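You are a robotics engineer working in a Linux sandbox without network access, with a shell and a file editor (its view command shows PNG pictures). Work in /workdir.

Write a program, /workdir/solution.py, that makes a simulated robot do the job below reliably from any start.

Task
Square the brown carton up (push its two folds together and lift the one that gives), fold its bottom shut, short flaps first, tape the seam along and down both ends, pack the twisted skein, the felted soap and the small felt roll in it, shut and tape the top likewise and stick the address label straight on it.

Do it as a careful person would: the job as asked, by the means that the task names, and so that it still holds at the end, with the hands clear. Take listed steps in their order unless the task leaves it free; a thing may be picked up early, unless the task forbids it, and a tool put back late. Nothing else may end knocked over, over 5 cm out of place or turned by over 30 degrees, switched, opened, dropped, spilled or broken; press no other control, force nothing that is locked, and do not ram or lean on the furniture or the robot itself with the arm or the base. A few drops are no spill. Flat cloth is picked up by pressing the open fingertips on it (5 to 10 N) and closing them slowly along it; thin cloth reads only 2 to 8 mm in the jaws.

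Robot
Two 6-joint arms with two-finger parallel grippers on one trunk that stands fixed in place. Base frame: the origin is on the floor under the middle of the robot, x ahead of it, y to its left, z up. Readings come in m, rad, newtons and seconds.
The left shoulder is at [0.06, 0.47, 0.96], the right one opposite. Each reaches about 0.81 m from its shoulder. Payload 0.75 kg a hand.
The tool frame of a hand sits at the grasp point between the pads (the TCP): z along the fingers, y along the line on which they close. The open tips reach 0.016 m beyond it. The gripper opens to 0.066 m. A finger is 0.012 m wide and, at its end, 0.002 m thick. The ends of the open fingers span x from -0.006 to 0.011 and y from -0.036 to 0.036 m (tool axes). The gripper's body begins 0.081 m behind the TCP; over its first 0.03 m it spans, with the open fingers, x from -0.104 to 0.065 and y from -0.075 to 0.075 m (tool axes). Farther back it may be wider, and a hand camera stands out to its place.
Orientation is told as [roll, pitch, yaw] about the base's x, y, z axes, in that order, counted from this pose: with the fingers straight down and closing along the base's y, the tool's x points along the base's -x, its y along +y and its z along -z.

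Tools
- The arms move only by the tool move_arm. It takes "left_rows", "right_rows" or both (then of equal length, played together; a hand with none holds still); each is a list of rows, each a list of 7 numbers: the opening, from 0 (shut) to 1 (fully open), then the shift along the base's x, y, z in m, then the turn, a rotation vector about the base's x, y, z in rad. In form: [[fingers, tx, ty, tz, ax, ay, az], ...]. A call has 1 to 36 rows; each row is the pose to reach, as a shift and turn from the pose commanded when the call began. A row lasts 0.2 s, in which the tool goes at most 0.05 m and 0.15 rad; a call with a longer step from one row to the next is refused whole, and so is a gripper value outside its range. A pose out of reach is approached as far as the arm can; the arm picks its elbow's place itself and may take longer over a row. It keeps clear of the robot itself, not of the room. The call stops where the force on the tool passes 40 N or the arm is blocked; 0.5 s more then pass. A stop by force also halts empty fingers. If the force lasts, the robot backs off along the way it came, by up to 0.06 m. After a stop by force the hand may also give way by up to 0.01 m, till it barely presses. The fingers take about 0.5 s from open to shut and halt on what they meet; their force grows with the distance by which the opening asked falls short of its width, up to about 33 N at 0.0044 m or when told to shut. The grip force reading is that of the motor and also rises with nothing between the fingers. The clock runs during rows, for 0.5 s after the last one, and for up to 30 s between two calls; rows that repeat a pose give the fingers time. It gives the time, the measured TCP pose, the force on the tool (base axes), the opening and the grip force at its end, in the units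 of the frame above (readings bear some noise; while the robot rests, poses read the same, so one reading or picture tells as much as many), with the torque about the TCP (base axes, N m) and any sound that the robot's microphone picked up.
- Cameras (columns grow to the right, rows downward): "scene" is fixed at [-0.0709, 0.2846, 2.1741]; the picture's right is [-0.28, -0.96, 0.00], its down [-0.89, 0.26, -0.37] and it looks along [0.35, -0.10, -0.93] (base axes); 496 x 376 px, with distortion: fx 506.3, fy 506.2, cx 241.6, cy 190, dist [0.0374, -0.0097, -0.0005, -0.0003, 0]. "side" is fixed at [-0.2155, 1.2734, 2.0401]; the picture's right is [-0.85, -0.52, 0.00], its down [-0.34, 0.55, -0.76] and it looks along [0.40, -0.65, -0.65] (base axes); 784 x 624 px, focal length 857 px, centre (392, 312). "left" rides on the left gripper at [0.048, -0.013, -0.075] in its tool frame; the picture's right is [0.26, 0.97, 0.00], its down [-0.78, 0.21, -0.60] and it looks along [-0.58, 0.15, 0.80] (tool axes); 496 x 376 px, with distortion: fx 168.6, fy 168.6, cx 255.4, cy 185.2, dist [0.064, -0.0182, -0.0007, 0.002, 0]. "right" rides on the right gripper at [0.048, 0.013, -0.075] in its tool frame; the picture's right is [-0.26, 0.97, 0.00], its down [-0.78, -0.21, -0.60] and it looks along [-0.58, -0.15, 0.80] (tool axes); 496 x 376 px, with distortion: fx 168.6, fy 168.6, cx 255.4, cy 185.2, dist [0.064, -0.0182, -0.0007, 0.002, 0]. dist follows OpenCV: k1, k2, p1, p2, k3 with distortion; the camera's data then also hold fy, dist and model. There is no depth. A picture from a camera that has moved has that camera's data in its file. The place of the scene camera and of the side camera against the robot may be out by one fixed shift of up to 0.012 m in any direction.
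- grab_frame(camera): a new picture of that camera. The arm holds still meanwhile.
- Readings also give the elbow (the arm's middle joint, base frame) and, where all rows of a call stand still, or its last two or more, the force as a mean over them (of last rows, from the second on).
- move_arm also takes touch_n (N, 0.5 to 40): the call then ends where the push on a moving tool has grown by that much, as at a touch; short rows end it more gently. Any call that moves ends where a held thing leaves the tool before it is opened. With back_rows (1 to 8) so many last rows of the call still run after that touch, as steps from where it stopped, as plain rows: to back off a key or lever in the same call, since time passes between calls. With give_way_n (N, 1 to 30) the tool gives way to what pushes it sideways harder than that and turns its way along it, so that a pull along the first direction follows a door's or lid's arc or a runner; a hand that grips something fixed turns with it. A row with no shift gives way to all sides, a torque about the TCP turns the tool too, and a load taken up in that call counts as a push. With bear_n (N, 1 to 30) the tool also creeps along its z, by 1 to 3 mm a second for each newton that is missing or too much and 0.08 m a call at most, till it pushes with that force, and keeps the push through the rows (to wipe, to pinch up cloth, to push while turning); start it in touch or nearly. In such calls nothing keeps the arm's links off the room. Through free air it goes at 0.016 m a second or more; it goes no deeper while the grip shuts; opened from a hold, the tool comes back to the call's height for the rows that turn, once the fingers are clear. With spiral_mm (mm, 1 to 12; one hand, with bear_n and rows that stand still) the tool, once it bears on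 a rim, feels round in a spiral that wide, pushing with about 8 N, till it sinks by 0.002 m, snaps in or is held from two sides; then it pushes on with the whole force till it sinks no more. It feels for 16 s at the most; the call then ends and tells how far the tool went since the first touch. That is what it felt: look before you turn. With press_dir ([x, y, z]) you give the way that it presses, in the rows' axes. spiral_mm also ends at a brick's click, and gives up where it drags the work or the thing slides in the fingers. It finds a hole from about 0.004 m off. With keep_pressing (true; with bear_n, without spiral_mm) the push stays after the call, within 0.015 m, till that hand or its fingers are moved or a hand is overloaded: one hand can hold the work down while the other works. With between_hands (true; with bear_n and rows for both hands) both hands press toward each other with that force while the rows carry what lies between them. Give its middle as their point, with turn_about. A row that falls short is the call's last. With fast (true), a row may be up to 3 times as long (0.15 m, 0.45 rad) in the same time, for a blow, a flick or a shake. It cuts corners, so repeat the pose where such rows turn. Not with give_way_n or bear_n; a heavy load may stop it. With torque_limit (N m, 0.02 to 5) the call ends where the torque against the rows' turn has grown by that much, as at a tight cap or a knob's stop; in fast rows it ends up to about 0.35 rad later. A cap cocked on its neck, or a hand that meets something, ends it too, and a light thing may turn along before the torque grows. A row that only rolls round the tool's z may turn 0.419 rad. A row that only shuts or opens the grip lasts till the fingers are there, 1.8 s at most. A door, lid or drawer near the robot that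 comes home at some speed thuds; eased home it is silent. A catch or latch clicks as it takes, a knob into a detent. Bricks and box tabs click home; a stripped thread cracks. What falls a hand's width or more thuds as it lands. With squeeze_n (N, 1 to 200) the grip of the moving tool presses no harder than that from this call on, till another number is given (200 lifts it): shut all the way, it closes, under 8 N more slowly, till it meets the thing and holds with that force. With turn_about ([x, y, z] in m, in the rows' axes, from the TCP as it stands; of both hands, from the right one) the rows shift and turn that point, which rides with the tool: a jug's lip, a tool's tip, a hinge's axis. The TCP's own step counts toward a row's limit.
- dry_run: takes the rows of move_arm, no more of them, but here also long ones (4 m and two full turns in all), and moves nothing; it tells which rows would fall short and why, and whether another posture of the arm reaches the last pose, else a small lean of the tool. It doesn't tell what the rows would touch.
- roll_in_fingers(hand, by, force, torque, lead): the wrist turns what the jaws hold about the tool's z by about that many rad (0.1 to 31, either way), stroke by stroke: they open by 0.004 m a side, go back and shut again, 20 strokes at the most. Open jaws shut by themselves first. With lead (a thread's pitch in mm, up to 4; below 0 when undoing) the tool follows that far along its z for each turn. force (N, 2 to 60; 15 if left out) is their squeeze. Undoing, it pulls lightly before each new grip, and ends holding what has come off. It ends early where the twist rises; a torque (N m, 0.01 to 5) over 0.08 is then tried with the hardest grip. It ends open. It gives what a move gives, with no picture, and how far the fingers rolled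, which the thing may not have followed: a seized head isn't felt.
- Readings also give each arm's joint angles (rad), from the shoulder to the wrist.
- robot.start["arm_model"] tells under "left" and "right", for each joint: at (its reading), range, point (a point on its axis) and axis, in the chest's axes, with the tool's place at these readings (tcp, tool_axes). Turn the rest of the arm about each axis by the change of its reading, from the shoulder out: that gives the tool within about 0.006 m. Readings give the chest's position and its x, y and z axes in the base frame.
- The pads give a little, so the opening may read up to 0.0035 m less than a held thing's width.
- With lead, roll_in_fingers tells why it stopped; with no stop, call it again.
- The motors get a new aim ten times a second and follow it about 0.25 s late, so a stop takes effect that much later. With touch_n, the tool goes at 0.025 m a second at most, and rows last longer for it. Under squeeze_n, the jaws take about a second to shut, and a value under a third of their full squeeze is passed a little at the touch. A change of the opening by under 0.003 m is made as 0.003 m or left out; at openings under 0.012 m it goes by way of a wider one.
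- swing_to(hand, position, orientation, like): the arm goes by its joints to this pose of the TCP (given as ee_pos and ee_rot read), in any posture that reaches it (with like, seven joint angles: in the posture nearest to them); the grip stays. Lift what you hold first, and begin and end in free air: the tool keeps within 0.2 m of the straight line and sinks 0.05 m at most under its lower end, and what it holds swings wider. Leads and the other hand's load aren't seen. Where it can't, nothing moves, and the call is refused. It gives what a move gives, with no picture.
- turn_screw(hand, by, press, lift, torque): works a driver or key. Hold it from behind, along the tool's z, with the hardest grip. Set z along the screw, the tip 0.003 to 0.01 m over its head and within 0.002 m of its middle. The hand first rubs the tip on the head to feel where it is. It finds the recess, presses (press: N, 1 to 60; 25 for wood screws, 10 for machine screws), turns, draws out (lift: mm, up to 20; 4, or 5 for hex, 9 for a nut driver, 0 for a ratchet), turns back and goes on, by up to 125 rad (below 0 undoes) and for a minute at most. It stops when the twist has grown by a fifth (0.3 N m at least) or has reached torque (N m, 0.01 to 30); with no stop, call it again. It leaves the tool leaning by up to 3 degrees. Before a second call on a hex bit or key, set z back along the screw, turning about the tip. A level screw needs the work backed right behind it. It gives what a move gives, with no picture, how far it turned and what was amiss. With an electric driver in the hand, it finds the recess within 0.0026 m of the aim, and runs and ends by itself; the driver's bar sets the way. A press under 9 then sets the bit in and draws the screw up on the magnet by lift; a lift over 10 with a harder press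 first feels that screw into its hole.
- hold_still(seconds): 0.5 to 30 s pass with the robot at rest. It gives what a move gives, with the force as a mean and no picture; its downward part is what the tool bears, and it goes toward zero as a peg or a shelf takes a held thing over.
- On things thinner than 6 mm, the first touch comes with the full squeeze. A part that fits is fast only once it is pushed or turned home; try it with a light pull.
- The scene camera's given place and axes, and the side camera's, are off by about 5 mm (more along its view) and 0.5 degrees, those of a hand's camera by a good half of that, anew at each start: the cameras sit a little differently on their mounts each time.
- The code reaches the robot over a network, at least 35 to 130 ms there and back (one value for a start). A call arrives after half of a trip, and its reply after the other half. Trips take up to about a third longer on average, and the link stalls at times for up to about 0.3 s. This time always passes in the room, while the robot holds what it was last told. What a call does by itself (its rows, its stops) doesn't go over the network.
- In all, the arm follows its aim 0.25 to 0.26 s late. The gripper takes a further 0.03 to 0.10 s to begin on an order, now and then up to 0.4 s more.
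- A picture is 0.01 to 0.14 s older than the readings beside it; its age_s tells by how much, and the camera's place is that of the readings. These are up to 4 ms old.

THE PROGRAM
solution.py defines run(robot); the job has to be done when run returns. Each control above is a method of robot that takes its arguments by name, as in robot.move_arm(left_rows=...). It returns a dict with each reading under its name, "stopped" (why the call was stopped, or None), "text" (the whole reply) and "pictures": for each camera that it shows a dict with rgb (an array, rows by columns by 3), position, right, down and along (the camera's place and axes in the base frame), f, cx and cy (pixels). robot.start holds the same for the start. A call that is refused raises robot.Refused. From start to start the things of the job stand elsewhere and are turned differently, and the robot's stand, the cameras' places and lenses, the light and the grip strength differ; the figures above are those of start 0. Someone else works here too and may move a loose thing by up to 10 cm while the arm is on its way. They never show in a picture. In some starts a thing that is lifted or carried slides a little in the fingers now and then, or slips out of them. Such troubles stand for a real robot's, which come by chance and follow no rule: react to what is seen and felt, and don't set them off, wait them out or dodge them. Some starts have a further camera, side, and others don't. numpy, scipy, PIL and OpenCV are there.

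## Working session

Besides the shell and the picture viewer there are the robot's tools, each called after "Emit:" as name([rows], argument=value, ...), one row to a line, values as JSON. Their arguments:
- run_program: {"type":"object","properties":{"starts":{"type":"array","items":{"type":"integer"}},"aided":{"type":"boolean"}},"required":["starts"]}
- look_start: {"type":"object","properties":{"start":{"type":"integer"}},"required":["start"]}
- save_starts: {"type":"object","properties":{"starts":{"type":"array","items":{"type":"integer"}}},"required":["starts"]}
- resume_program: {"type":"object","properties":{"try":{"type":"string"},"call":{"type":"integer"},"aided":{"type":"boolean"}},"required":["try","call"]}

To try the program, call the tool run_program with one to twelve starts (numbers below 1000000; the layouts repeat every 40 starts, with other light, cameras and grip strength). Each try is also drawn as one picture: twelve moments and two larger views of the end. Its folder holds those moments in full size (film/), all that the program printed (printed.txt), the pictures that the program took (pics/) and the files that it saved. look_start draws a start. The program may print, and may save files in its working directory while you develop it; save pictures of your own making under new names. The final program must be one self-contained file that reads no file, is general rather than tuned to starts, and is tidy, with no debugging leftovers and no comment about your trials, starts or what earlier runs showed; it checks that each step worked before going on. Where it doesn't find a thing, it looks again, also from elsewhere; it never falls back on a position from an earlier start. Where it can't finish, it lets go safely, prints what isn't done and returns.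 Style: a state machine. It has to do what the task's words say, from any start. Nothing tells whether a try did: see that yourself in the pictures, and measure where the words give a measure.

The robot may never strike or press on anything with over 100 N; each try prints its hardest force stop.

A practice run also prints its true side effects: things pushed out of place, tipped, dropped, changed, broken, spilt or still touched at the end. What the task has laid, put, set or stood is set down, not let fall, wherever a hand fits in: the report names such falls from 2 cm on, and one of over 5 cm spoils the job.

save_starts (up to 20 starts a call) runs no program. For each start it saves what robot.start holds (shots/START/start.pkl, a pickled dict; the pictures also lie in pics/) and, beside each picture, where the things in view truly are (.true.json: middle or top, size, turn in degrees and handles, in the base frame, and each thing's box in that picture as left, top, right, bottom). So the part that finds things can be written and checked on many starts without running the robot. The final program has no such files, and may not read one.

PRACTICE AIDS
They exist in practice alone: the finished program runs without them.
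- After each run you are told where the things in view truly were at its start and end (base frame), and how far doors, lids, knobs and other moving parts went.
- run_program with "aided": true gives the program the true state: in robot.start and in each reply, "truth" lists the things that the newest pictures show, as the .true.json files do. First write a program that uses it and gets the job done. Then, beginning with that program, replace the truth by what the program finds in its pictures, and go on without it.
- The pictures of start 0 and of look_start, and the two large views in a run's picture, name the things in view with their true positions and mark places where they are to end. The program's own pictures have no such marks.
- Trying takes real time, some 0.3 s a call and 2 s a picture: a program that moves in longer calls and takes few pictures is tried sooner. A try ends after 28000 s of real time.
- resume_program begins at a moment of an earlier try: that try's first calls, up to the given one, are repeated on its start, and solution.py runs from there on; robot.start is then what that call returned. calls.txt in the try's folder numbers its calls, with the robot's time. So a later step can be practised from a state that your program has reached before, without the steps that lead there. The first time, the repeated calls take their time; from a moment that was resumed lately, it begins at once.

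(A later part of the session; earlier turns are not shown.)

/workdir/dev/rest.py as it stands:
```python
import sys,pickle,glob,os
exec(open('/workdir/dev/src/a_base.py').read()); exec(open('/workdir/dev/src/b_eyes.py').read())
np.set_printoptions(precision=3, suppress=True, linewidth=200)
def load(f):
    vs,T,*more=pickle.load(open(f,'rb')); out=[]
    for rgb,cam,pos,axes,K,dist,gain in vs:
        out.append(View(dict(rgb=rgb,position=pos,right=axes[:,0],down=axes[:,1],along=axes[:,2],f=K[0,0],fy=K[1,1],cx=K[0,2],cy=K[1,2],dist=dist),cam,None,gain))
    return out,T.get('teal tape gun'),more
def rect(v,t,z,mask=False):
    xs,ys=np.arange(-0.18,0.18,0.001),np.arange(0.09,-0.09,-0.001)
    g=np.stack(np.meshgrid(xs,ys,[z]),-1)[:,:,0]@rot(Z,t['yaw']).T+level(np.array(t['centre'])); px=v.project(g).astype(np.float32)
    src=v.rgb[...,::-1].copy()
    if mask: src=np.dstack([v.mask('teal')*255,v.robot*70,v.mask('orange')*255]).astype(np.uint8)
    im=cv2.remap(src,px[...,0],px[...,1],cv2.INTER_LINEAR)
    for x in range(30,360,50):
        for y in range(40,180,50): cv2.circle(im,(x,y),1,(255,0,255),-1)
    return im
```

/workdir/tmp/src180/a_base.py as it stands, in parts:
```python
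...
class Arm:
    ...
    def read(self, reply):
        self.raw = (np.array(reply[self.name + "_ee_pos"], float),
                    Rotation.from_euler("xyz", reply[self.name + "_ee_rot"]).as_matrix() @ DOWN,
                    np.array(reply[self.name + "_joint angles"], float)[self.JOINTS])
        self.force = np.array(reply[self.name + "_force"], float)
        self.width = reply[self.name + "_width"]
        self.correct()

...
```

Emit:
run_program(starts=[0,3,5,12,21], aided=true)

```text
start 0: the program ran to its end; ended at 887 s after 529 calls; force stops 0; side effects: none; picture: runs/189_start0/film.png
truly, at the start (base frame, m): brown carton middle [0.495, 0.122, 0.742], turned -85.0 degrees; twisted skein middle [0.518, 0.536, 0.758], turned 175.0 degrees; brown carton inside top [0.451, 0.119, 0.813], turned -85.0 degrees; felted soap middle [0.387, 0.399, 0.756], turned 102.0 degrees; small felt roll middle [0.474, 0.335, 0.759], turned -74.0 degrees; address label middle [0.499, -0.385, 0.815], turned -81.0 degrees; leaflet middle [0.709, 0.42, 0.887], turned -88.0 degrees; brown carton left bottom flap middle [0.41, 0.15, 0.748], turned to 0.0 degrees (shut 90.0, open 0.0); brown carton left wall middle [0.492, 0.157, 0.748], turned to 2.0 degrees (shut 90.0, open 0.0); brown carton back bottom flap middle [0.421, -0.024, 0.751], turned to 0.0 degrees (shut 90.0, open 0.0); brown carton left top flap middle [0.574, 0.164, 0.748], turned to 0.0 degrees (shut 90.0, open 0.0); brown carton front bottom flap middle [0.409, 0.115, 0.742], turned to 0.0 degrees (shut 90.0, open 0.0); brown carton front top flap middle [0.581, 0.13, 0.742], turned to 0.0 degrees (shut 90.0, open 0.0); brown carton back wall middle [0.507, -0.017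, 0.751], turned to 178.0 degrees (shut 90.0, open 0.0); teal tape gun middle [0.531, -0.195, 0.769], turned -3.0 degrees; brown carton back top flap middle [0.593, -0.01, 0.751], turned to 0.0 degrees (shut 90.0, open 0.0)
truly, at the end (base frame, m): brown carton middle [0.496, 0.195, 0.745], turned -75.0 degrees; twisted skein middle [0.518, 0.536, 0.758], turned 175.0 degrees; brown carton inside top [0.454, 0.181, 0.817], turned -75.0 degrees; felted soap middle [0.387, 0.399, 0.756], turned 102.0 degrees; small felt roll middle [0.459, 0.362, 0.759], turned -80.0 degrees; address label middle [0.499, -0.386, 0.815], turned -80.0 degrees; teal tape gun middle [0.637, -0.142, 0.772], turned 139.0 degrees; brown carton back bottom flap middle [0.45, 0.037, 0.749], turned to 0.4 degrees (shut 90.0, open 0.0); label feeder middle [0.524, -0.382, 0.777], turned -80.0 degrees; brown carton back wall middle [0.533, 0.06, 0.749], turned to 178.0 degrees (shut 90.0, open 0.0); brown carton left bottom flap middle [0.407, 0.207, 0.753], turned to 0.4 degrees (shut 90.0, open 0.0); brown carton front bottom flap middle [0.413, 0.172, 0.745], turned to -0.0 degrees (shut 90.0, open 0.0); brown carton back top flap middle [0.617, 0.083, 0.749], turned to -0.2 degrees (shut 90.0, open 0.0)
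truly, parts that move: brown carton left bottom flap turns from 90 (shut) to 0 (open) degrees: 0 at the start, 0 to 0.5 on the way, 0.4 at the end; brown carton left wall turns from 90 (shut) to 0 (open) degrees: 2 at the start, 2 to 2 on the way, 2 at the end; brown carton back bottom flap turns from 90 (shut) to 0 (open) degrees: 0 at the start, 0 to 0.5 on the way, 0.4 at the end; brown carton left top flap turns from 90 (shut) to 0 (open) degrees: 0 at the start, -0.1 to 0.3 on the way, 0.3 at the end; brown carton front bottom flap turns from 90 (shut) to 0 (open) degrees: 0 at the start, -0.1 to 0.2 on the way, -0 at the end; brown carton front top flap turns from 90 (shut) to 0 (open) degrees: 0 at the start, 0 to 0.4 on the way, 0.2 at the end; brown carton back wall turns from 90 (shut) to 0 (open) degrees: 178 at the start, 178 to 178 on the way, 178 at the end; brown carton back top flap turns from 90 (shut) to 0 (open) degrees: 0 at the start, -0.5 to 0 on the way, -0.2 at the end
home [ 0.52 -0.19 -3.16] 0.33
 s2 [0.505, -0.169, 0.77] 1 t1
   end [0.532, -0.193, 0.769] -2 t0 gun
 s1 [0.564, -0.198, 0.789] 159 t90
  choose right [-15.0, 0.0, 0.03] [ 0.5  0.9  0.6 -0.2  1.5 -2.3] 5.37
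   end [0.529, -0.198, 0.769] -4 t0 gun
 s1 [0.637, -0.142, 0.772] 139 t9
turn_gun: the gun does not stay where it is seen
turn_gun: the gun does not stay where it is seen
turn_gun: the gun does not stay where it is seen
turn_gun: the gun does not stay where it is seen
turn_gun: the gun does not stay where it is seen
turn_gun: the gun does not stay where it is seen
turn_gun: the gun does not stay where it is seen
turn_gun: the gun does not stay where it is seen
   end [0.637, -0.142, 0.772] 139 t9 overturned gun
survey@0 make_room@32 drag_gun@55 lay_gun@83 drag_gun@99 turn_gun@130 turn_gun@180 turn_gun@230 turn_gun@280 turn_gun@330 turn_gun@380 turn_gun@430 turn_gun@480 -> done

start 3: the program ran to its end; ended at 189 s after 120 calls; force stops 8, the hardest at 61 N; side effects: none; picture: runs/189_start3/film.png
truly, at the start (base frame, m): brown carton middle [0.375, 0.128, 0.742], turned -95.0 degrees; twisted skein middle [0.245, 0.292, 0.758], turned 50.0 degrees; brown carton inside top [0.33, 0.131, 0.813], turned -95.0 degrees; felted soap middle [0.353, 0.356, 0.756], turned 91.0 degrees; small felt roll middle [0.455, 0.315, 0.759], turned 129.0 degrees; address label middle [0.299, -0.443, 0.815], turned -115.0 degrees; brown carton back wall middle [0.364, -0.012, 0.751], turned to 178.0 degrees (shut 90.0, open 0.0); brown carton back bottom flap middle [0.277, -0.005, 0.751], turned to 0.0 degrees (shut 90.0, open 0.0); brown carton back top flap middle [0.45, -0.019, 0.751], turned to 0.0 degrees (shut 90.0, open 0.0); leaflet middle [0.584, 0.32, 0.887], turned -90.0 degrees; brown carton front bottom flap middle [0.289, 0.135, 0.742], turned to 0.0 degrees (shut 90.0, open 0.0); brown carton left wall middle [0.378, 0.163, 0.748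], turned to 2.0 degrees (shut 90.0, open 0.0); brown carton front top flap middle [0.461, 0.121, 0.742], turned to 0.0 degrees (shut 90.0, open 0.0); brown carton left bottom flap middle [0.295, 0.169, 0.748], turned to 0.0 degrees (shut 90.0, open 0.0); brown carton left top flap middle [0.46, 0.156, 0.748], turned to 0.0 degrees (shut 90.0, open 0.0); teal tape gun middle [0.451, -0.232, 0.769], turned 23.0 degrees
truly, at the end (base frame, m): brown carton middle [0.366, 0.141, 0.742], turned -93.0 degrees; twisted skein middle [0.245, 0.292, 0.758], turned 50.0 degrees; brown carton inside top [0.321, 0.143, 0.814], turned -93.0 degrees; felted soap middle [0.353, 0.356, 0.756], turned 91.0 degrees; small felt roll middle [0.455, 0.315, 0.759], turned 129.0 degrees; address label middle [0.299, -0.443, 0.815], turned -115.0 degrees; teal tape gun middle [0.495, -0.304, 0.767], turned -160.0 degrees; brown carton left bottom flap middle [0.285, 0.18, 0.748], turned to -0.1 degrees (shut 90.0, open 0.0); ball winder spindle middle [0.94, -0.28, 0.984], turned to 0.0 degrees (shut 0.0, open 360.0); brown carton front bottom flap middle [0.279, 0.145, 0.742], turned to 0.2 degrees (shut 90.0, open 0.0); brown carton left wall middle [0.367, 0.176, 0.748], turned to 2.0 degrees (shut 90.0, open 0.0); label feeder middle [0.322, -0.453, 0.777], turned -115.0 degrees
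truly, parts that move: brown carton back wall turns from 90 (shut) to 0 (open) degrees: 178 at the start, 178 to 178 on the way, 178 at the end; brown carton back bottom flap turns from 90 (shut) to 0 (open) degrees: 0 at the start, 0 to 0.2 on the way, 0.2 at the end; brown carton back top flap turns from 90 (shut) to 0 (open) degrees: 0 at the start, -0.3 to 0 on the way, -0.3 at the end; brown carton front bottom flap turns from 90 (shut) to 0 (open) degrees: 0 at the start, 0 to 0.2 on the way, 0.2 at the end; brown carton left wall turns from 90 (shut) to 0 (open) degrees: 2 at the start, 2 to 2 on the way, 2 at the end; brown carton front top flap turns from 90 (shut) to 0 (open) degrees: 0 at the start, 0 to 0.4 on the way, 0.4 at the end; brown carton left bottom flap turns from 90 (shut) to 0 (open) degrees: 0 at the start, -0.1 to 0 on the way, -0.1 at the end; brown carton left top flap turns from 90 (shut) to 0 (open) degrees: 0 at the start, -0.1 to 0 on the way, -0.1 at the end
home [ 0.44 -0.23 22.75] 0.18
 s1 None
  STOP 59 in row 3 (right hand): the force on the tool passed its limit at 48 N (the reading
turn_gun: stopped in row 3 (right hand): the force on the tool passed its limit at 48 N (the readings are from after the stop); the commanded pose is now the measured one
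turn_gun: stopped in row 3 (right hand): the force on the tool passed its limit at 61 N (the readings are from after the stop); the commanded pose is now the measured one
turn_gun: stopped in row 3 (right hand): the force on the tool passed its limit at 47 N (the readings are from after the stop); the commanded pose is now the measured one
turn_gun: stopped in row 3 (right hand): the force on the tool passed its limit at 42 N (the readings are from after the stop); the commanded pose is now the measured one
turn_gun: stopped in row 3 (right hand): the force on the tool passed its limit at 54 N (the readings are from after the stop); the commanded pose is now the measured one
turn_gun: stopped in row 7 (right hand): the force on the tool passed its limit at 40 N (the readings are from after the stop); the commanded pose is now the measured one
turn_gun: stopped in row 7 (right hand): the force on the tool passed its limit at 40 N (the readings are from after the stop); the commanded pose is now the measured one
turn_gun: stopped in row 3 (right hand): the force on the tool passed its limit at 48 N (the readings are from after the stop); the commanded pose is now the measured one
   end [0.495, -0.304, 0.767] -160 t176 overturned gun
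survey@0 make_room@32 turn_gun@55 turn_gun@64 turn_gun@73 turn_gun@82 turn_gun@91 turn_gun@100 turn_gun@106 turn_gun@112 -> done

start 5: the program ran to its end; ended at 418 s after 247 calls; force stops 8, the hardest at 58 N; side effects: none; picture: runs/189_start5/film.png
truly, at the start (base frame, m): brown carton middle [0.422, 0.247, 0.742], turned -72.0 degrees; twisted skein middle [0.352, 0.605, 0.758], turned 81.0 degrees; brown carton inside top [0.379, 0.233, 0.813], turned -72.0 degrees; felted soap middle [0.432, 0.432, 0.756], turned -76.0 degrees; small felt roll middle [0.483, 0.611, 0.759], turned 141.0 degrees; address label middle [0.499, -0.306, 0.815], turned -103.0 degrees; brown carton back bottom flap middle [0.383, 0.087, 0.751], turned to 0.0 degrees (shut 90.0, open 0.0); brown carton front bottom flap middle [0.34, 0.221, 0.742], turned to 0.0 degrees (shut 90.0, open 0.0); brown carton back wall middle [0.465, 0.114, 0.751], turned to 178.0 degrees (shut 90.0, open 0.0); brown carton left bottom flap middle [0.333, 0.255, 0.748], turned to 0.0 degrees (shut 90.0, open 0.0); brown carton left wall middle [0.411, 0.281, 0.748], turned to 2.0 degrees (shut 90.0, open 0.0); brown carton back top flap middle [0.547, 0.141, 0.751], turned to 0.0 degrees (shut 90.0, open 0.0); teal tape gun middle [0.539, -0.127, 0.769], turned 11.0 degrees; brown carton front top flap middle [0.504, 0.274, 0.742], turned to 0.0 degrees (shut 90.0, open 0.0); brown carton left top flap middle [0.489, 0.306, 0.748], turned to 0.0 degrees (shut 90.0, open 0.0); leaflet middle [0.638, 0.352, 0.887], turned -85.0 degrees
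truly, at the end (base frame, m): brown carton middle [0.421, 0.253, 0.742], turned -74.0 degrees; twisted skein middle [0.352, 0.605, 0.758], turned 81.0 degrees; brown carton inside top [0.378, 0.241, 0.813], turned -74.0 degrees; felted soap middle [0.432, 0.432, 0.756], turned -76.0 degrees; small felt roll middle [0.483, 0.611, 0.759], turned 141.0 degrees; address label middle [0.499, -0.307, 0.815], turned -103.0 degrees; label feeder middle [0.525, -0.312, 0.777], turned -103.0 degrees; teal tape gun middle [0.416, -0.212, 0.767], turned 180.0 degrees; brown carton left bottom flap middle [0.332, 0.265, 0.748], turned to 0.1 degrees (shut 90.0, open 0.0); brown carton front bottom flap middle [0.338, 0.23, 0.742], turned to 0.3 degrees (shut 90.0, open 0.0); brown carton left wall middle [0.411, 0.287, 0.748], turned to 2.0 degrees (shut 90.0, open 0.0); brown carton right wall middle [0.468, 0.085, 0.744], turned to 2.0 degrees (shut 90.0, open 0.0); brown carton right top flap middle [0.548, 0.107, 0.744], turned to 0.1 degrees (shut 90.0, open 0.0)
truly, parts that move: brown carton back bottom flap turns from 90 (shut) to 0 (open) degrees: 0 at the start, 0 to 0.6 on the way, 0.3 at the end; brown carton front bottom flap turns from 90 (shut) to 0 (open) degrees: 0 at the start, 0 to 0.3 on the way, 0.3 at the end; brown carton back wall turns from 90 (shut) to 0 (open) degrees: 178 at the start, 178 to 178 on the way, 178 at the end; brown carton left bottom flap turns from 90 (shut) to 0 (open) degrees: 0 at the start, 0 to 0.1 on the way, 0.1 at the end; brown carton left wall turns from 90 (shut) to 0 (open) degrees: 2 at the start, 2 to 2 on the way, 2 at the end; brown carton back top flap turns from 90 (shut) to 0 (open) degrees: 0 at the start, 0 to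 0.1 on the way, 0.1 at the end; brown carton front top flap turns from 90 (shut) to 0 (open) degrees: 0 at the start, 0 to 0 on the way, -0 at the end; brown carton left top flap turns from 90 (shut) to 0 (open) degrees: 0 at the start, 0 to 0.2 on the way, 0.2 at the end
home [ 0.53 -0.13 10.23] 0.28
 s2 [0.475, -0.095, 0.769] -49 t0
   end [0.534, -0.12, 0.769] 11 t0 gun
 s2 [0.405, -0.05, 0.77] 1 t1
   end [0.535, -0.12, 0.769] 11 t0 gun
 s1 [0.518, -0.154, 0.789] 151 t90
   end [0.537, -0.122, 0.769] 11 t0 gun
 s0 [0.416, -0.212, 0.767] 180 t176
  choose right [0.0, 180.0, -1.0, 0.05] [0.5 0.7 1.  0.  1.4 0.5] 5.37
  STOP 166 in row 5 (right hand): the force on the tool passed its limit at 54 N (the reading
turn_gun: stopped in row 5 (right hand): the force on the tool passed its limit at 54 N (the readings are from after the stop); the commanded pose is now the measured one
turn_gun: stopped in row 5 (right hand): the force on the tool passed its limit at 53 N (the readings are from after the stop); the commanded pose is now the measured one
turn_gun: stopped in row 5 (right hand): the force on the tool passed its limit at 55 N (the readings are from after the stop); the commanded pose is now the measured one
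turn_gun: stopped in row 5 (right hand): the force on the tool passed its limit at 55 N (the readings are from after the stop); the commanded pose is now the measured one
turn_gun: stopped in row 5 (right hand): the force on the tool passed its limit at 49 N (the readings are from after the stop); the commanded pose is now the measured one
turn_gun: stopped in row 5 (right hand): the force on the tool passed its limit at 58 N (the readings are from after the stop); the commanded pose is now the measured one
turn_gun: stopped in row 5 (right hand): the force on the tool passed its limit at 49 N (the readings are from after the stop); the commanded pose is now the measured one
turn_gun: stopped in row 5 (right hand): the force on the tool passed its limit at 57 N (the readings are from after the stop); the commanded pose is now the measured one
   end [0.416, -0.212, 0.767] 180 t176 overturned gun
survey@0 make_room@32 drag_gun@55 drag_gun@87 lay_gun@116 drag_gun@132 turn_gun@160 turn_gun@171 turn_gun@182 turn_gun@193 turn_gun@204 turn_gun@215 turn_gun@226 turn_gun@237 -> done

start 12: the program ran to its end; ended at 530 s after 264 calls; force stops 1, the hardest at 44 N; side effects: order gun on the floor; picture: runs/189_start12/film.png
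truly, at the start (base frame, m): brown carton middle [0.436, 0.102, 0.742], turned -91.0 degrees; twisted skein middle [0.355, 0.396, 0.758], turned -84.0 degrees; brown carton inside top [0.391, 0.102, 0.813], turned -91.0 degrees; felted soap middle [0.487, 0.394, 0.756], turned 17.0 degrees; small felt roll middle [0.465, 0.291, 0.759], turned -164.0 degrees; address label middle [0.556, -0.432, 0.815], turned -110.0 degrees; brown carton back bottom flap middle [0.347, -0.037, 0.751], turned to 0.0 degrees (shut 90.0, open 0.0); leaflet middle [0.656, 0.356, 0.887], turned -87.0 degrees; brown carton back wall middle [0.433, -0.038, 0.751], turned to 178.0 degrees (shut 90.0, open 0.0); brown carton front bottom flap middle [0.349, 0.103, 0.742], turned to 0.0 degrees (shut 90.0, open 0.0); brown carton left bottom flap middle [0.354, 0.138, 0.748], turned to 0.0 degrees (shut 90.0, open 0.0); brown carton back top flap middle [0.52, -0.04, 0.751], turned to 0.0 degrees (shut 90.0, open 0.0); brown carton left wall middle [0.436, 0.137, 0.748], turned to 2.0 degrees (shut 90.0, open 0.0); brown carton left top flap middle [0.519, 0.135, 0.748], turned to 0.0 degrees (shut 90.0, open 0.0); brown carton front top flap middle [0.522, 0.1, 0.742], turned to 0.0 degrees (shut 90.0, open 0.0); teal tape gun middle [0.508, -0.246, 0.769], turned -5.0 degrees
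truly, at the end (base frame, m): brown carton middle [0.456, 0.16, 0.767], turned -95.0 degrees; twisted skein middle [0.355, 0.396, 0.758], turned -84.0 degrees; brown carton inside top [0.412, 0.155, 0.839], turned -95.0 degrees; felted soap middle [0.487, 0.394, 0.756], turned 17.0 degrees; small felt roll middle [0.465, 0.292, 0.759], turned -164.0 degrees; address label middle [0.556, -0.432, 0.815], turned -110.0 degrees; brown carton back bottom flap middle [0.358, 0.028, 0.76], turned to -0.5 degrees (shut 90.0, open 0.0); brown carton back wall middle [0.444, 0.021, 0.759], turned to 177.9 degrees (shut 90.0, open 0.0); brown carton left bottom flap middle [0.377, 0.201, 0.778], turned to 0.1 degrees (shut 90.0, open 0.0); brown carton front bottom flap middle [0.37, 0.167, 0.768], turned to -0.0 degrees (shut 90.0, open 0.0); brown carton back top flap middle [0.53, 0.013, 0.758], turned to -0.2 degrees (shut 90.0, open 0.0); brown carton left wall middle [0.459, 0.194, 0.777], turned to 2.1 degrees (shut 90.0, open 0.0)
truly, parts that move: brown carton back bottom flap turns from 90 (shut) to 0 (open) degrees: 0 at the start, -0.5 to 0 on the way, -0.5 at the end; brown carton back wall turns from 90 (shut) to 0 (open) degrees: 178 at the start, 177.9 to 178 on the way, 177.9 at the end; brown carton front bottom flap turns from 90 (shut) to 0 (open) degrees: 0 at the start, 0 to 0 on the way, -0 at the end; brown carton left bottom flap turns from 90 (shut) to 0 (open) degrees: 0 at the start, 0 to 0.1 on the way, 0.1 at the end; brown carton back top flap turns from 90 (shut) to 0 (open) degrees: 0 at the start, -0.2 to 0 on the way, -0.2 at the end; brown carton left wall turns from 90 (shut) to 0 (open) degrees: 2 at the start, 2 to 2.1 on the way, 2.1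 at the end; brown carton left top flap turns from 90 (shut) to 0 (open) degrees: 0 at the start, 0 to 0.2 on the way, 0.2 at the end; brown carton front top flap turns from 90 (shut) to 0 (open) degrees: 0 at the start, 0 to 0 on the way, 0 at the end
home [ 0.51 -0.25 -5.67] 0.29
 s1 None
turn_gun: the gun does not stay where it is seen
   end [0.507, -0.244, 0.769] -5 t0 gun
 s1 [0.473, -0.239, 0.767] -164 t176
  STOP 161 in row 8 (right hand): the force on the tool passed its limit at 44 N (the reading
turn_gun: stopped in row 8 (right hand): the force on the tool passed its limit at 44 N (the readings are from after the stop); the commanded pose is now the measured one
seek_gun: the gun is not to be seen
  REACH let_go:1636 right short 0.030 to [ 0.412 -0.125  1.009] q [ 0.88  0.78  0.58 -0.29  2.08  2.34]
seek_gun: the gun is not to be seen
seek_gun: the gun is not to be seen
seek_gun: the gun is not to be seen
seek_gun: the gun is not to be seen
seek_gun: the gun is not to be seen
seek_gun: the gun is not to be seen
   end None overturned gun
survey@0 make_room@31 turn_gun@54 turn_gun@74 turn_gun@93 turn_gun@112 drag_gun@120 turn_gun@149 -> done

start 21: the program ran to its end; ended at 301 s after 171 calls; force stops 2, the hardest at 40 N; side effects: order gun on the floor; picture: runs/189_start21/film.png
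truly, at the start (base frame, m): brown carton middle [0.483, 0.067, 0.742], turned -98.0 degrees; twisted skein middle [0.428, 0.463, 0.758], turned -109.0 degrees; brown carton inside top [0.438, 0.073, 0.813], turned -98.0 degrees; felted soap middle [0.462, 0.316, 0.756], turned -43.0 degrees; small felt roll middle [0.585, 0.368, 0.759], turned 101.0 degrees; address label middle [0.571, -0.427, 0.815], turned -76.0 degrees; brown carton back bottom flap middle [0.378, -0.06, 0.751], turned to 0.0 degrees (shut 90.0, open 0.0); brown carton back wall middle [0.464, -0.072, 0.751], turned to 178.0 degrees (shut 90.0, open 0.0); brown carton front bottom flap middle [0.397, 0.079, 0.742], turned to 0.0 degrees (shut 90.0, open 0.0); brown carton left bottom flap middle [0.406, 0.113, 0.748], turned to 0.0 degrees (shut 90.0, open 0.0); brown carton back top flap middle [0.549, -0.083, 0.751], turned to 0.0 degrees (shut 90.0, open 0.0); brown carton left wall middle [0.487, 0.102, 0.748], turned to 2.0 degrees (shut 90.0, open 0.0); brown carton front top flap middle [0.568, 0.055, 0.742], turned to 0.0 degrees (shut 90.0, open 0.0); brown carton left top flap middle [0.569, 0.091, 0.748], turned to 0.0 degrees (shut 90.0, open 0.0); leaflet middle [0.734, 0.32, 0.887], turned -90.0 degrees; teal tape gun middle [0.603, -0.22, 0.769], turned 20.0 degrees
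truly, at the end (base frame, m): brown carton middle [0.49, 0.068, 0.742], turned -104.0 degrees; twisted skein middle [0.428, 0.463, 0.758], turned -109.0 degrees; brown carton inside top [0.447, 0.079, 0.814], turned -104.0 degrees; felted soap middle [0.462, 0.316, 0.756], turned -43.0 degrees; small felt roll middle [0.585, 0.368, 0.759], turned 101.0 degrees; address label middle [0.571, -0.427, 0.815], turned -76.0 degrees; brown carton back wall middle [0.456, -0.067, 0.751], turned to 178.0 degrees (shut 90.0, open 0.0); brown carton back top flap middle [0.54, -0.088, 0.75], turned to 0.5 degrees (shut 90.0, open 0.0); brown carton back bottom flap middle [0.372, -0.046, 0.75], turned to 0.1 degrees (shut 90.0, open 0.0); label feeder middle [0.597, -0.421, 0.777], turned -76.0 degrees
truly, parts that move: brown carton back bottom flap turns from 90 (shut) to 0 (open) degrees: 0 at the start, 0 to 0.1 on the way, 0.1 at the end; brown carton back wall turns from 90 (shut) to 0 (open) degrees: 178 at the start, 178 to 178 on the way, 178 at the end; brown carton front bottom flap turns from 90 (shut) to 0 (open) degrees: 0 at the start, 0 to 0 on the way, -0 at the end; brown carton left bottom flap turns from 90 (shut) to 0 (open) degrees: 0 at the start, 0 to 0.1 on the way, 0.1 at the end; brown carton back top flap turns from 90 (shut) to 0 (open) degrees: 0 at the start, 0 to 0.5 on the way, 0.5 at the end; brown carton left wall turns from 90 (shut) to 0 (open) degrees: 2 at the start, 2 to 2 on the way, 2 at the end; brown carton front top flap turns from 90 (shut) to 0 (open) degrees: 0 at the start, 0 to 1.1 on the way, 1.1 at the end; brown carton left top flap turns from 90 (shut) to 0 (open) degrees: 0 at the start, -0.7 to 0 on the way, -0.7 at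 the end
home [ 0.59 -0.22 19.88] 0.33
 s0 [0.594, -0.182, 0.77] -123 t172
  choose right [-30.0, 180.0, 1.0, 0.05] [ 0.5  1.   0.6  0.3  1.1 -0.6] 9.62
  REACH reach_for:1337 right short 0.045 to [ 0.64  -0.104  0.824] q [ 0.49  1.11  0.58  0.29  1.   -0.6 ]
  STOP 88 in row 12 (right hand): the force on the tool passed its limit at 40 N (the readin
seek_gun: the gun is not to be seen
seek_gun: the gun is not to be seen
seek_gun: the gun is not to be seen
seek_gun: the gun is not to be seen
seek_gun: the gun is not to be seen
   end None overturned gun
survey@0 make_room@31 turn_gun@50 turn_gun@65 turn_gun@80 -> done
```

```bash
cd /workdir; cp tmp/final_180.py solution.py
```

```text
(no output)
```

```bash
cd /workdir; f(){ sed -n "/== turn_gun $2/,/== seek_gun/p" runs/189_start$1/log.txt | grep -v "spot gun\|spot stand\|spot upt\|TEXT\|TROUBLE\|raised" | cut -c1-135; }; f 3 55; f 5 160; f 12 112;  f 12 149; f 21 80; python3 - <<'E'
exec(open('/workdir/dev/rest.py').read())
T=[]
for f,k in (('189_start3/spot058',0),('189_start3/spot058',1),('189_start5/spot163',0),('189_start5/spot163',1)):
    try: v,t,_=load(f'runs/{f}.pkl'); T.append(cv2.resize(v[k].rgb[...,::-1],(372,282)))
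    except Exception as e: print(e)
cv2.imwrite('tmp/a.png',np.hstack(T))
E
```

```text
== turn_gun 55
  choose right [-30.0, 180.0, -1.0, 0.0] [ 0.3  0.6  1.4  0.   0.7 -0. ] 1.47
 [56 99s travel:560] r [ 0.636 -0.273  0.899] e[ 4  0 17] r2 F[-2  0 18] w0.0559
  spot overturned gun [   0.498   -0.299 -159.699] 0.67 err [3. 5.] 0
  STOP 59 in row 3 (right hand): the force on the tool passed its limit at 48 N (the reading
 [59 101s reach_for:1337] r [ 0.636 -0.272  0.898] e[0 0 0] r0 F[-7 -1  5] w0.0557
== recover 59
 [60 103s jaws:427] r [ 0.634 -0.266  0.898] e[-2  6  0] r1 F[-3  0  0] w0.0655
 [61 104s let_go:1636] r [ 0.621 -0.278  0.954] e[3 0 1] r0 F[ 9  3 -1] w0.0658
 [62 107s free_hands:1278] r [ 0.578 -0.294  1.076] e[ 4 -1  3] r1 F[ 2  0 -4] w0.0658
== seek_gun 62
== turn_gun 160
  choose right [0.0, 180.0, -1.0, 0.05] [0.5 0.7 1.  0.  1.4 0.5] 5.37
 [161 308s travel:560] r [ 0.546 -0.233  0.88 ] e[ 0 -3  1] r0 F[-10  -6  -3] w0.056
  spot overturned gun [   0.421   -0.205 -181.984] 0.59 err [5. 7.] -2
 [164 311s reach_for:1337] r [ 0.547 -0.23   0.812] e[1 0 1] r0 F[3 1 9] w0.056
  spot overturned gun [   0.423   -0.208 -180.085] 0.34 err [7. 4.] -0
  STOP 166 in row 5 (right hand): the force on the tool passed its limit at 54 N (the reading
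 [166 313s bring_gun:1898] r [ 0.549 -0.23   0.813] e[0 0 0] r0 F[-4 -1  2] w0.056
== recover 166
 [167 314s jaws:427] r [ 0.548 -0.229  0.812] e[-1  1  0] r0 F[-6 -4  1] w0.0661
 [168 316s let_go:1636] r [ 0.55  -0.229  0.874] e[1 1 1] r0 F[ 0  0 -4] w0.0658
 [169 318s free_hands:1278] r [ 0.511 -0.248  0.995] e[2 2 2] r0 F[ 1  0 -4] w0.0658
== seek_gun 169
== turn_gun 112
  choose right [30.0, 0.0, -1.0, 0.05] [ 0.9 -0.   2.3 -0.7  0.7  1.5] 3.09
 [113 262s travel:560] r [ 0.345 -0.247  0.879] e[ 0  0 -3] r0 F[-2  0  2] w0.0558
  spot overturned gun [ 0.463 -0.276 -5.222] 0.55 err [  3. -34.] 1
== recover 115
 [116 264s jaws:427] r [ 0.346 -0.247  0.879] e[ 0  1 -3] r0 F[ 1 -1  2] w0.0656
 [117 266s let_go:1636] r [ 0.328 -0.245  0.939] e[0 1 2] r0 F[ 1  0 -4] w0.0656
 [118 268s free_hands:1278] r [ 0.307 -0.264  1.058] e[0 0 2] r0 F[ 1  1 -3] w0.0656
== seek_gun 118
== turn_gun 149
  choose right [-15.0, 180.0, 1.0, 0.0] [ 0.4  0.7  1.  -0.   1.1  0.2] 0.74
 [150 320s travel:560] r [ 0.606 -0.22   0.882] e[-1 -1  3] r0 F[-8 -5  0] w0.0559
  spot overturned gun [   0.474   -0.229 -168.423] 0.54 err [ 1. 10.] -4
 [153 323s reach_for:1337] r [ 0.608 -0.219  0.814] e[1 0 3] r0 F[1 0 3] w0.0559
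  spot overturned gun [   0.49    -0.237 -163.209] 0.35 err [17.  2.] 1
 [155 325s bring_gun:1898] r [ 0.607 -0.219  0.749] e[ 0  0 -1] r0 F[2 1 2] w0.0559
 [156 327s jaws:427] r [ 0.607 -0.219  0.749] e[ 0  0 -1] r0 F[1 0 2] w0.0218
  STOP 161 in row 8 (right hand): the force on the tool passed its limit at 44 N (the reading
 [161 360s bring_gun:1901] r [ 0.39  -0.248  0.774] e[0 0 0] r0 F[-1  0  5] w0.0218
== recover 161
 [162 362s jaws:427] r [ 0.389 -0.248  0.774] e[0 0 0] r0 F[ 0  0 -3] w0.066
   heard  thud
 [163 363s let_go:1636] r [ 0.383 -0.246  0.837] e[3 1 4] r1 F[ 0  0 -4] w0.066
 [164 366s free_hands:1278] r [ 0.357 -0.264  0.956] e[3 1 3] r1 F[ 1  0 -4] w0.066
== seek_gun 164
== turn_gun 80
  choose right [-30.0, 180.0, 1.0, 0.05] [ 0.4  1.   0.6  0.2  1.1 -0.5] 9.06
 [81 125s travel:560] r [ 0.664 -0.144  0.88 ] e[-1 -2  6] r0 F[-14  -6  -1] w0.056
  spot overturned gun [   0.588   -0.212 -135.17 ] 0.56 err [-7.  7.] -4
 [84 128s reach_for:1337] r [ 0.673 -0.139  0.813] e[0 0 2] r0 F[-10  -5   2] w0.056
  REACH reach_for:1337 right short 0.029 to [ 0.667 -0.145  0.825] q [ 0.43  1.11  0.58  0.25  0.98 -0.51]
  spot overturned gun [   0.6     -0.211 -131.305] 0.39 err [5. 8.] -0
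 [86 130s bring_gun:1898] r [ 0.679 -0.135  0.77 ] e[ 5  3 18] r2 F[-17  -8   7] w0.056
  REACH bring_gun:1898 right short 0.028 to [ 0.669 -0.144  0.766] q [ 0.43  1.21  0.58  0.27  0.89 -0.55]
 [87 131s jaws:427] r [ 0.68  -0.135  0.77 ] e[ 5  3 18] r2 F[-15  -8   6] w0.0224
  STOP 88 in row 12 (right hand): the force on the tool passed its limit at 40 N (the readin
  STOP 89 in row 14 (right hand): the force on the tool passed its limit at 40 N (the readin
 [93 168s go:410] l [0.18  0.284 1.088] e[2 3 4] r1 F[ 3 -3  3] w0.066 r [ 0.447 -0.29   0.764] e[10  8 15] r3 F[-4 -3 27] w0.0216
  REACH go:410 right short 0.070 to [ 0.432 -0.3    0.765] q [ 0.44  0.43  2.09 -0.07  0.36  0.16]
 [93 168s go:410] l [0.18  0.284 1.088] e[2 3 4] r1 F[ 3 -3  3] w0.066 r [ 0.447 -0.29   0.764] e[10  8 15] r3 F[-4 -3 27] w0.0216
 [93 168s bring_gun:1901] r [ 0.447 -0.29   0.764] e[10  8 15] r3 F[-4 -3 27] w0.0216
 [94 170s jaws:427] r [ 0.435 -0.293  0.747] e[-2  5 -2] r1 F[2 1 3] w0.0556
   heard  thud
 [95 171s bring_gun:1904] r [ 0.425 -0.298  0.784] e[-1  4 -4] r0 F[ 5  3 -4] w0.0556
== recover 95
 [96 173s jaws:427] r [ 0.424 -0.297  0.784] e[-3  5 -4] r1 F[ 7  4 -5] w0.0656
 [97 174s let_go:1636] r [ 0.415 -0.301  0.843] e[-2  4 -4] r0 F[ 0  0 -4] w0.0656
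 [98 177s free_hands:1278] r [ 0.388 -0.313  0.964] e[-1  5 -3] r1 F[ 1  1 -5] w0.0656
 [99 178s settle:438] r [ 0.39  -0.32   0.967] e[ 0 -1  0] r1 F[ 1  0 -5] w0.0656
== seek_gun 99
```

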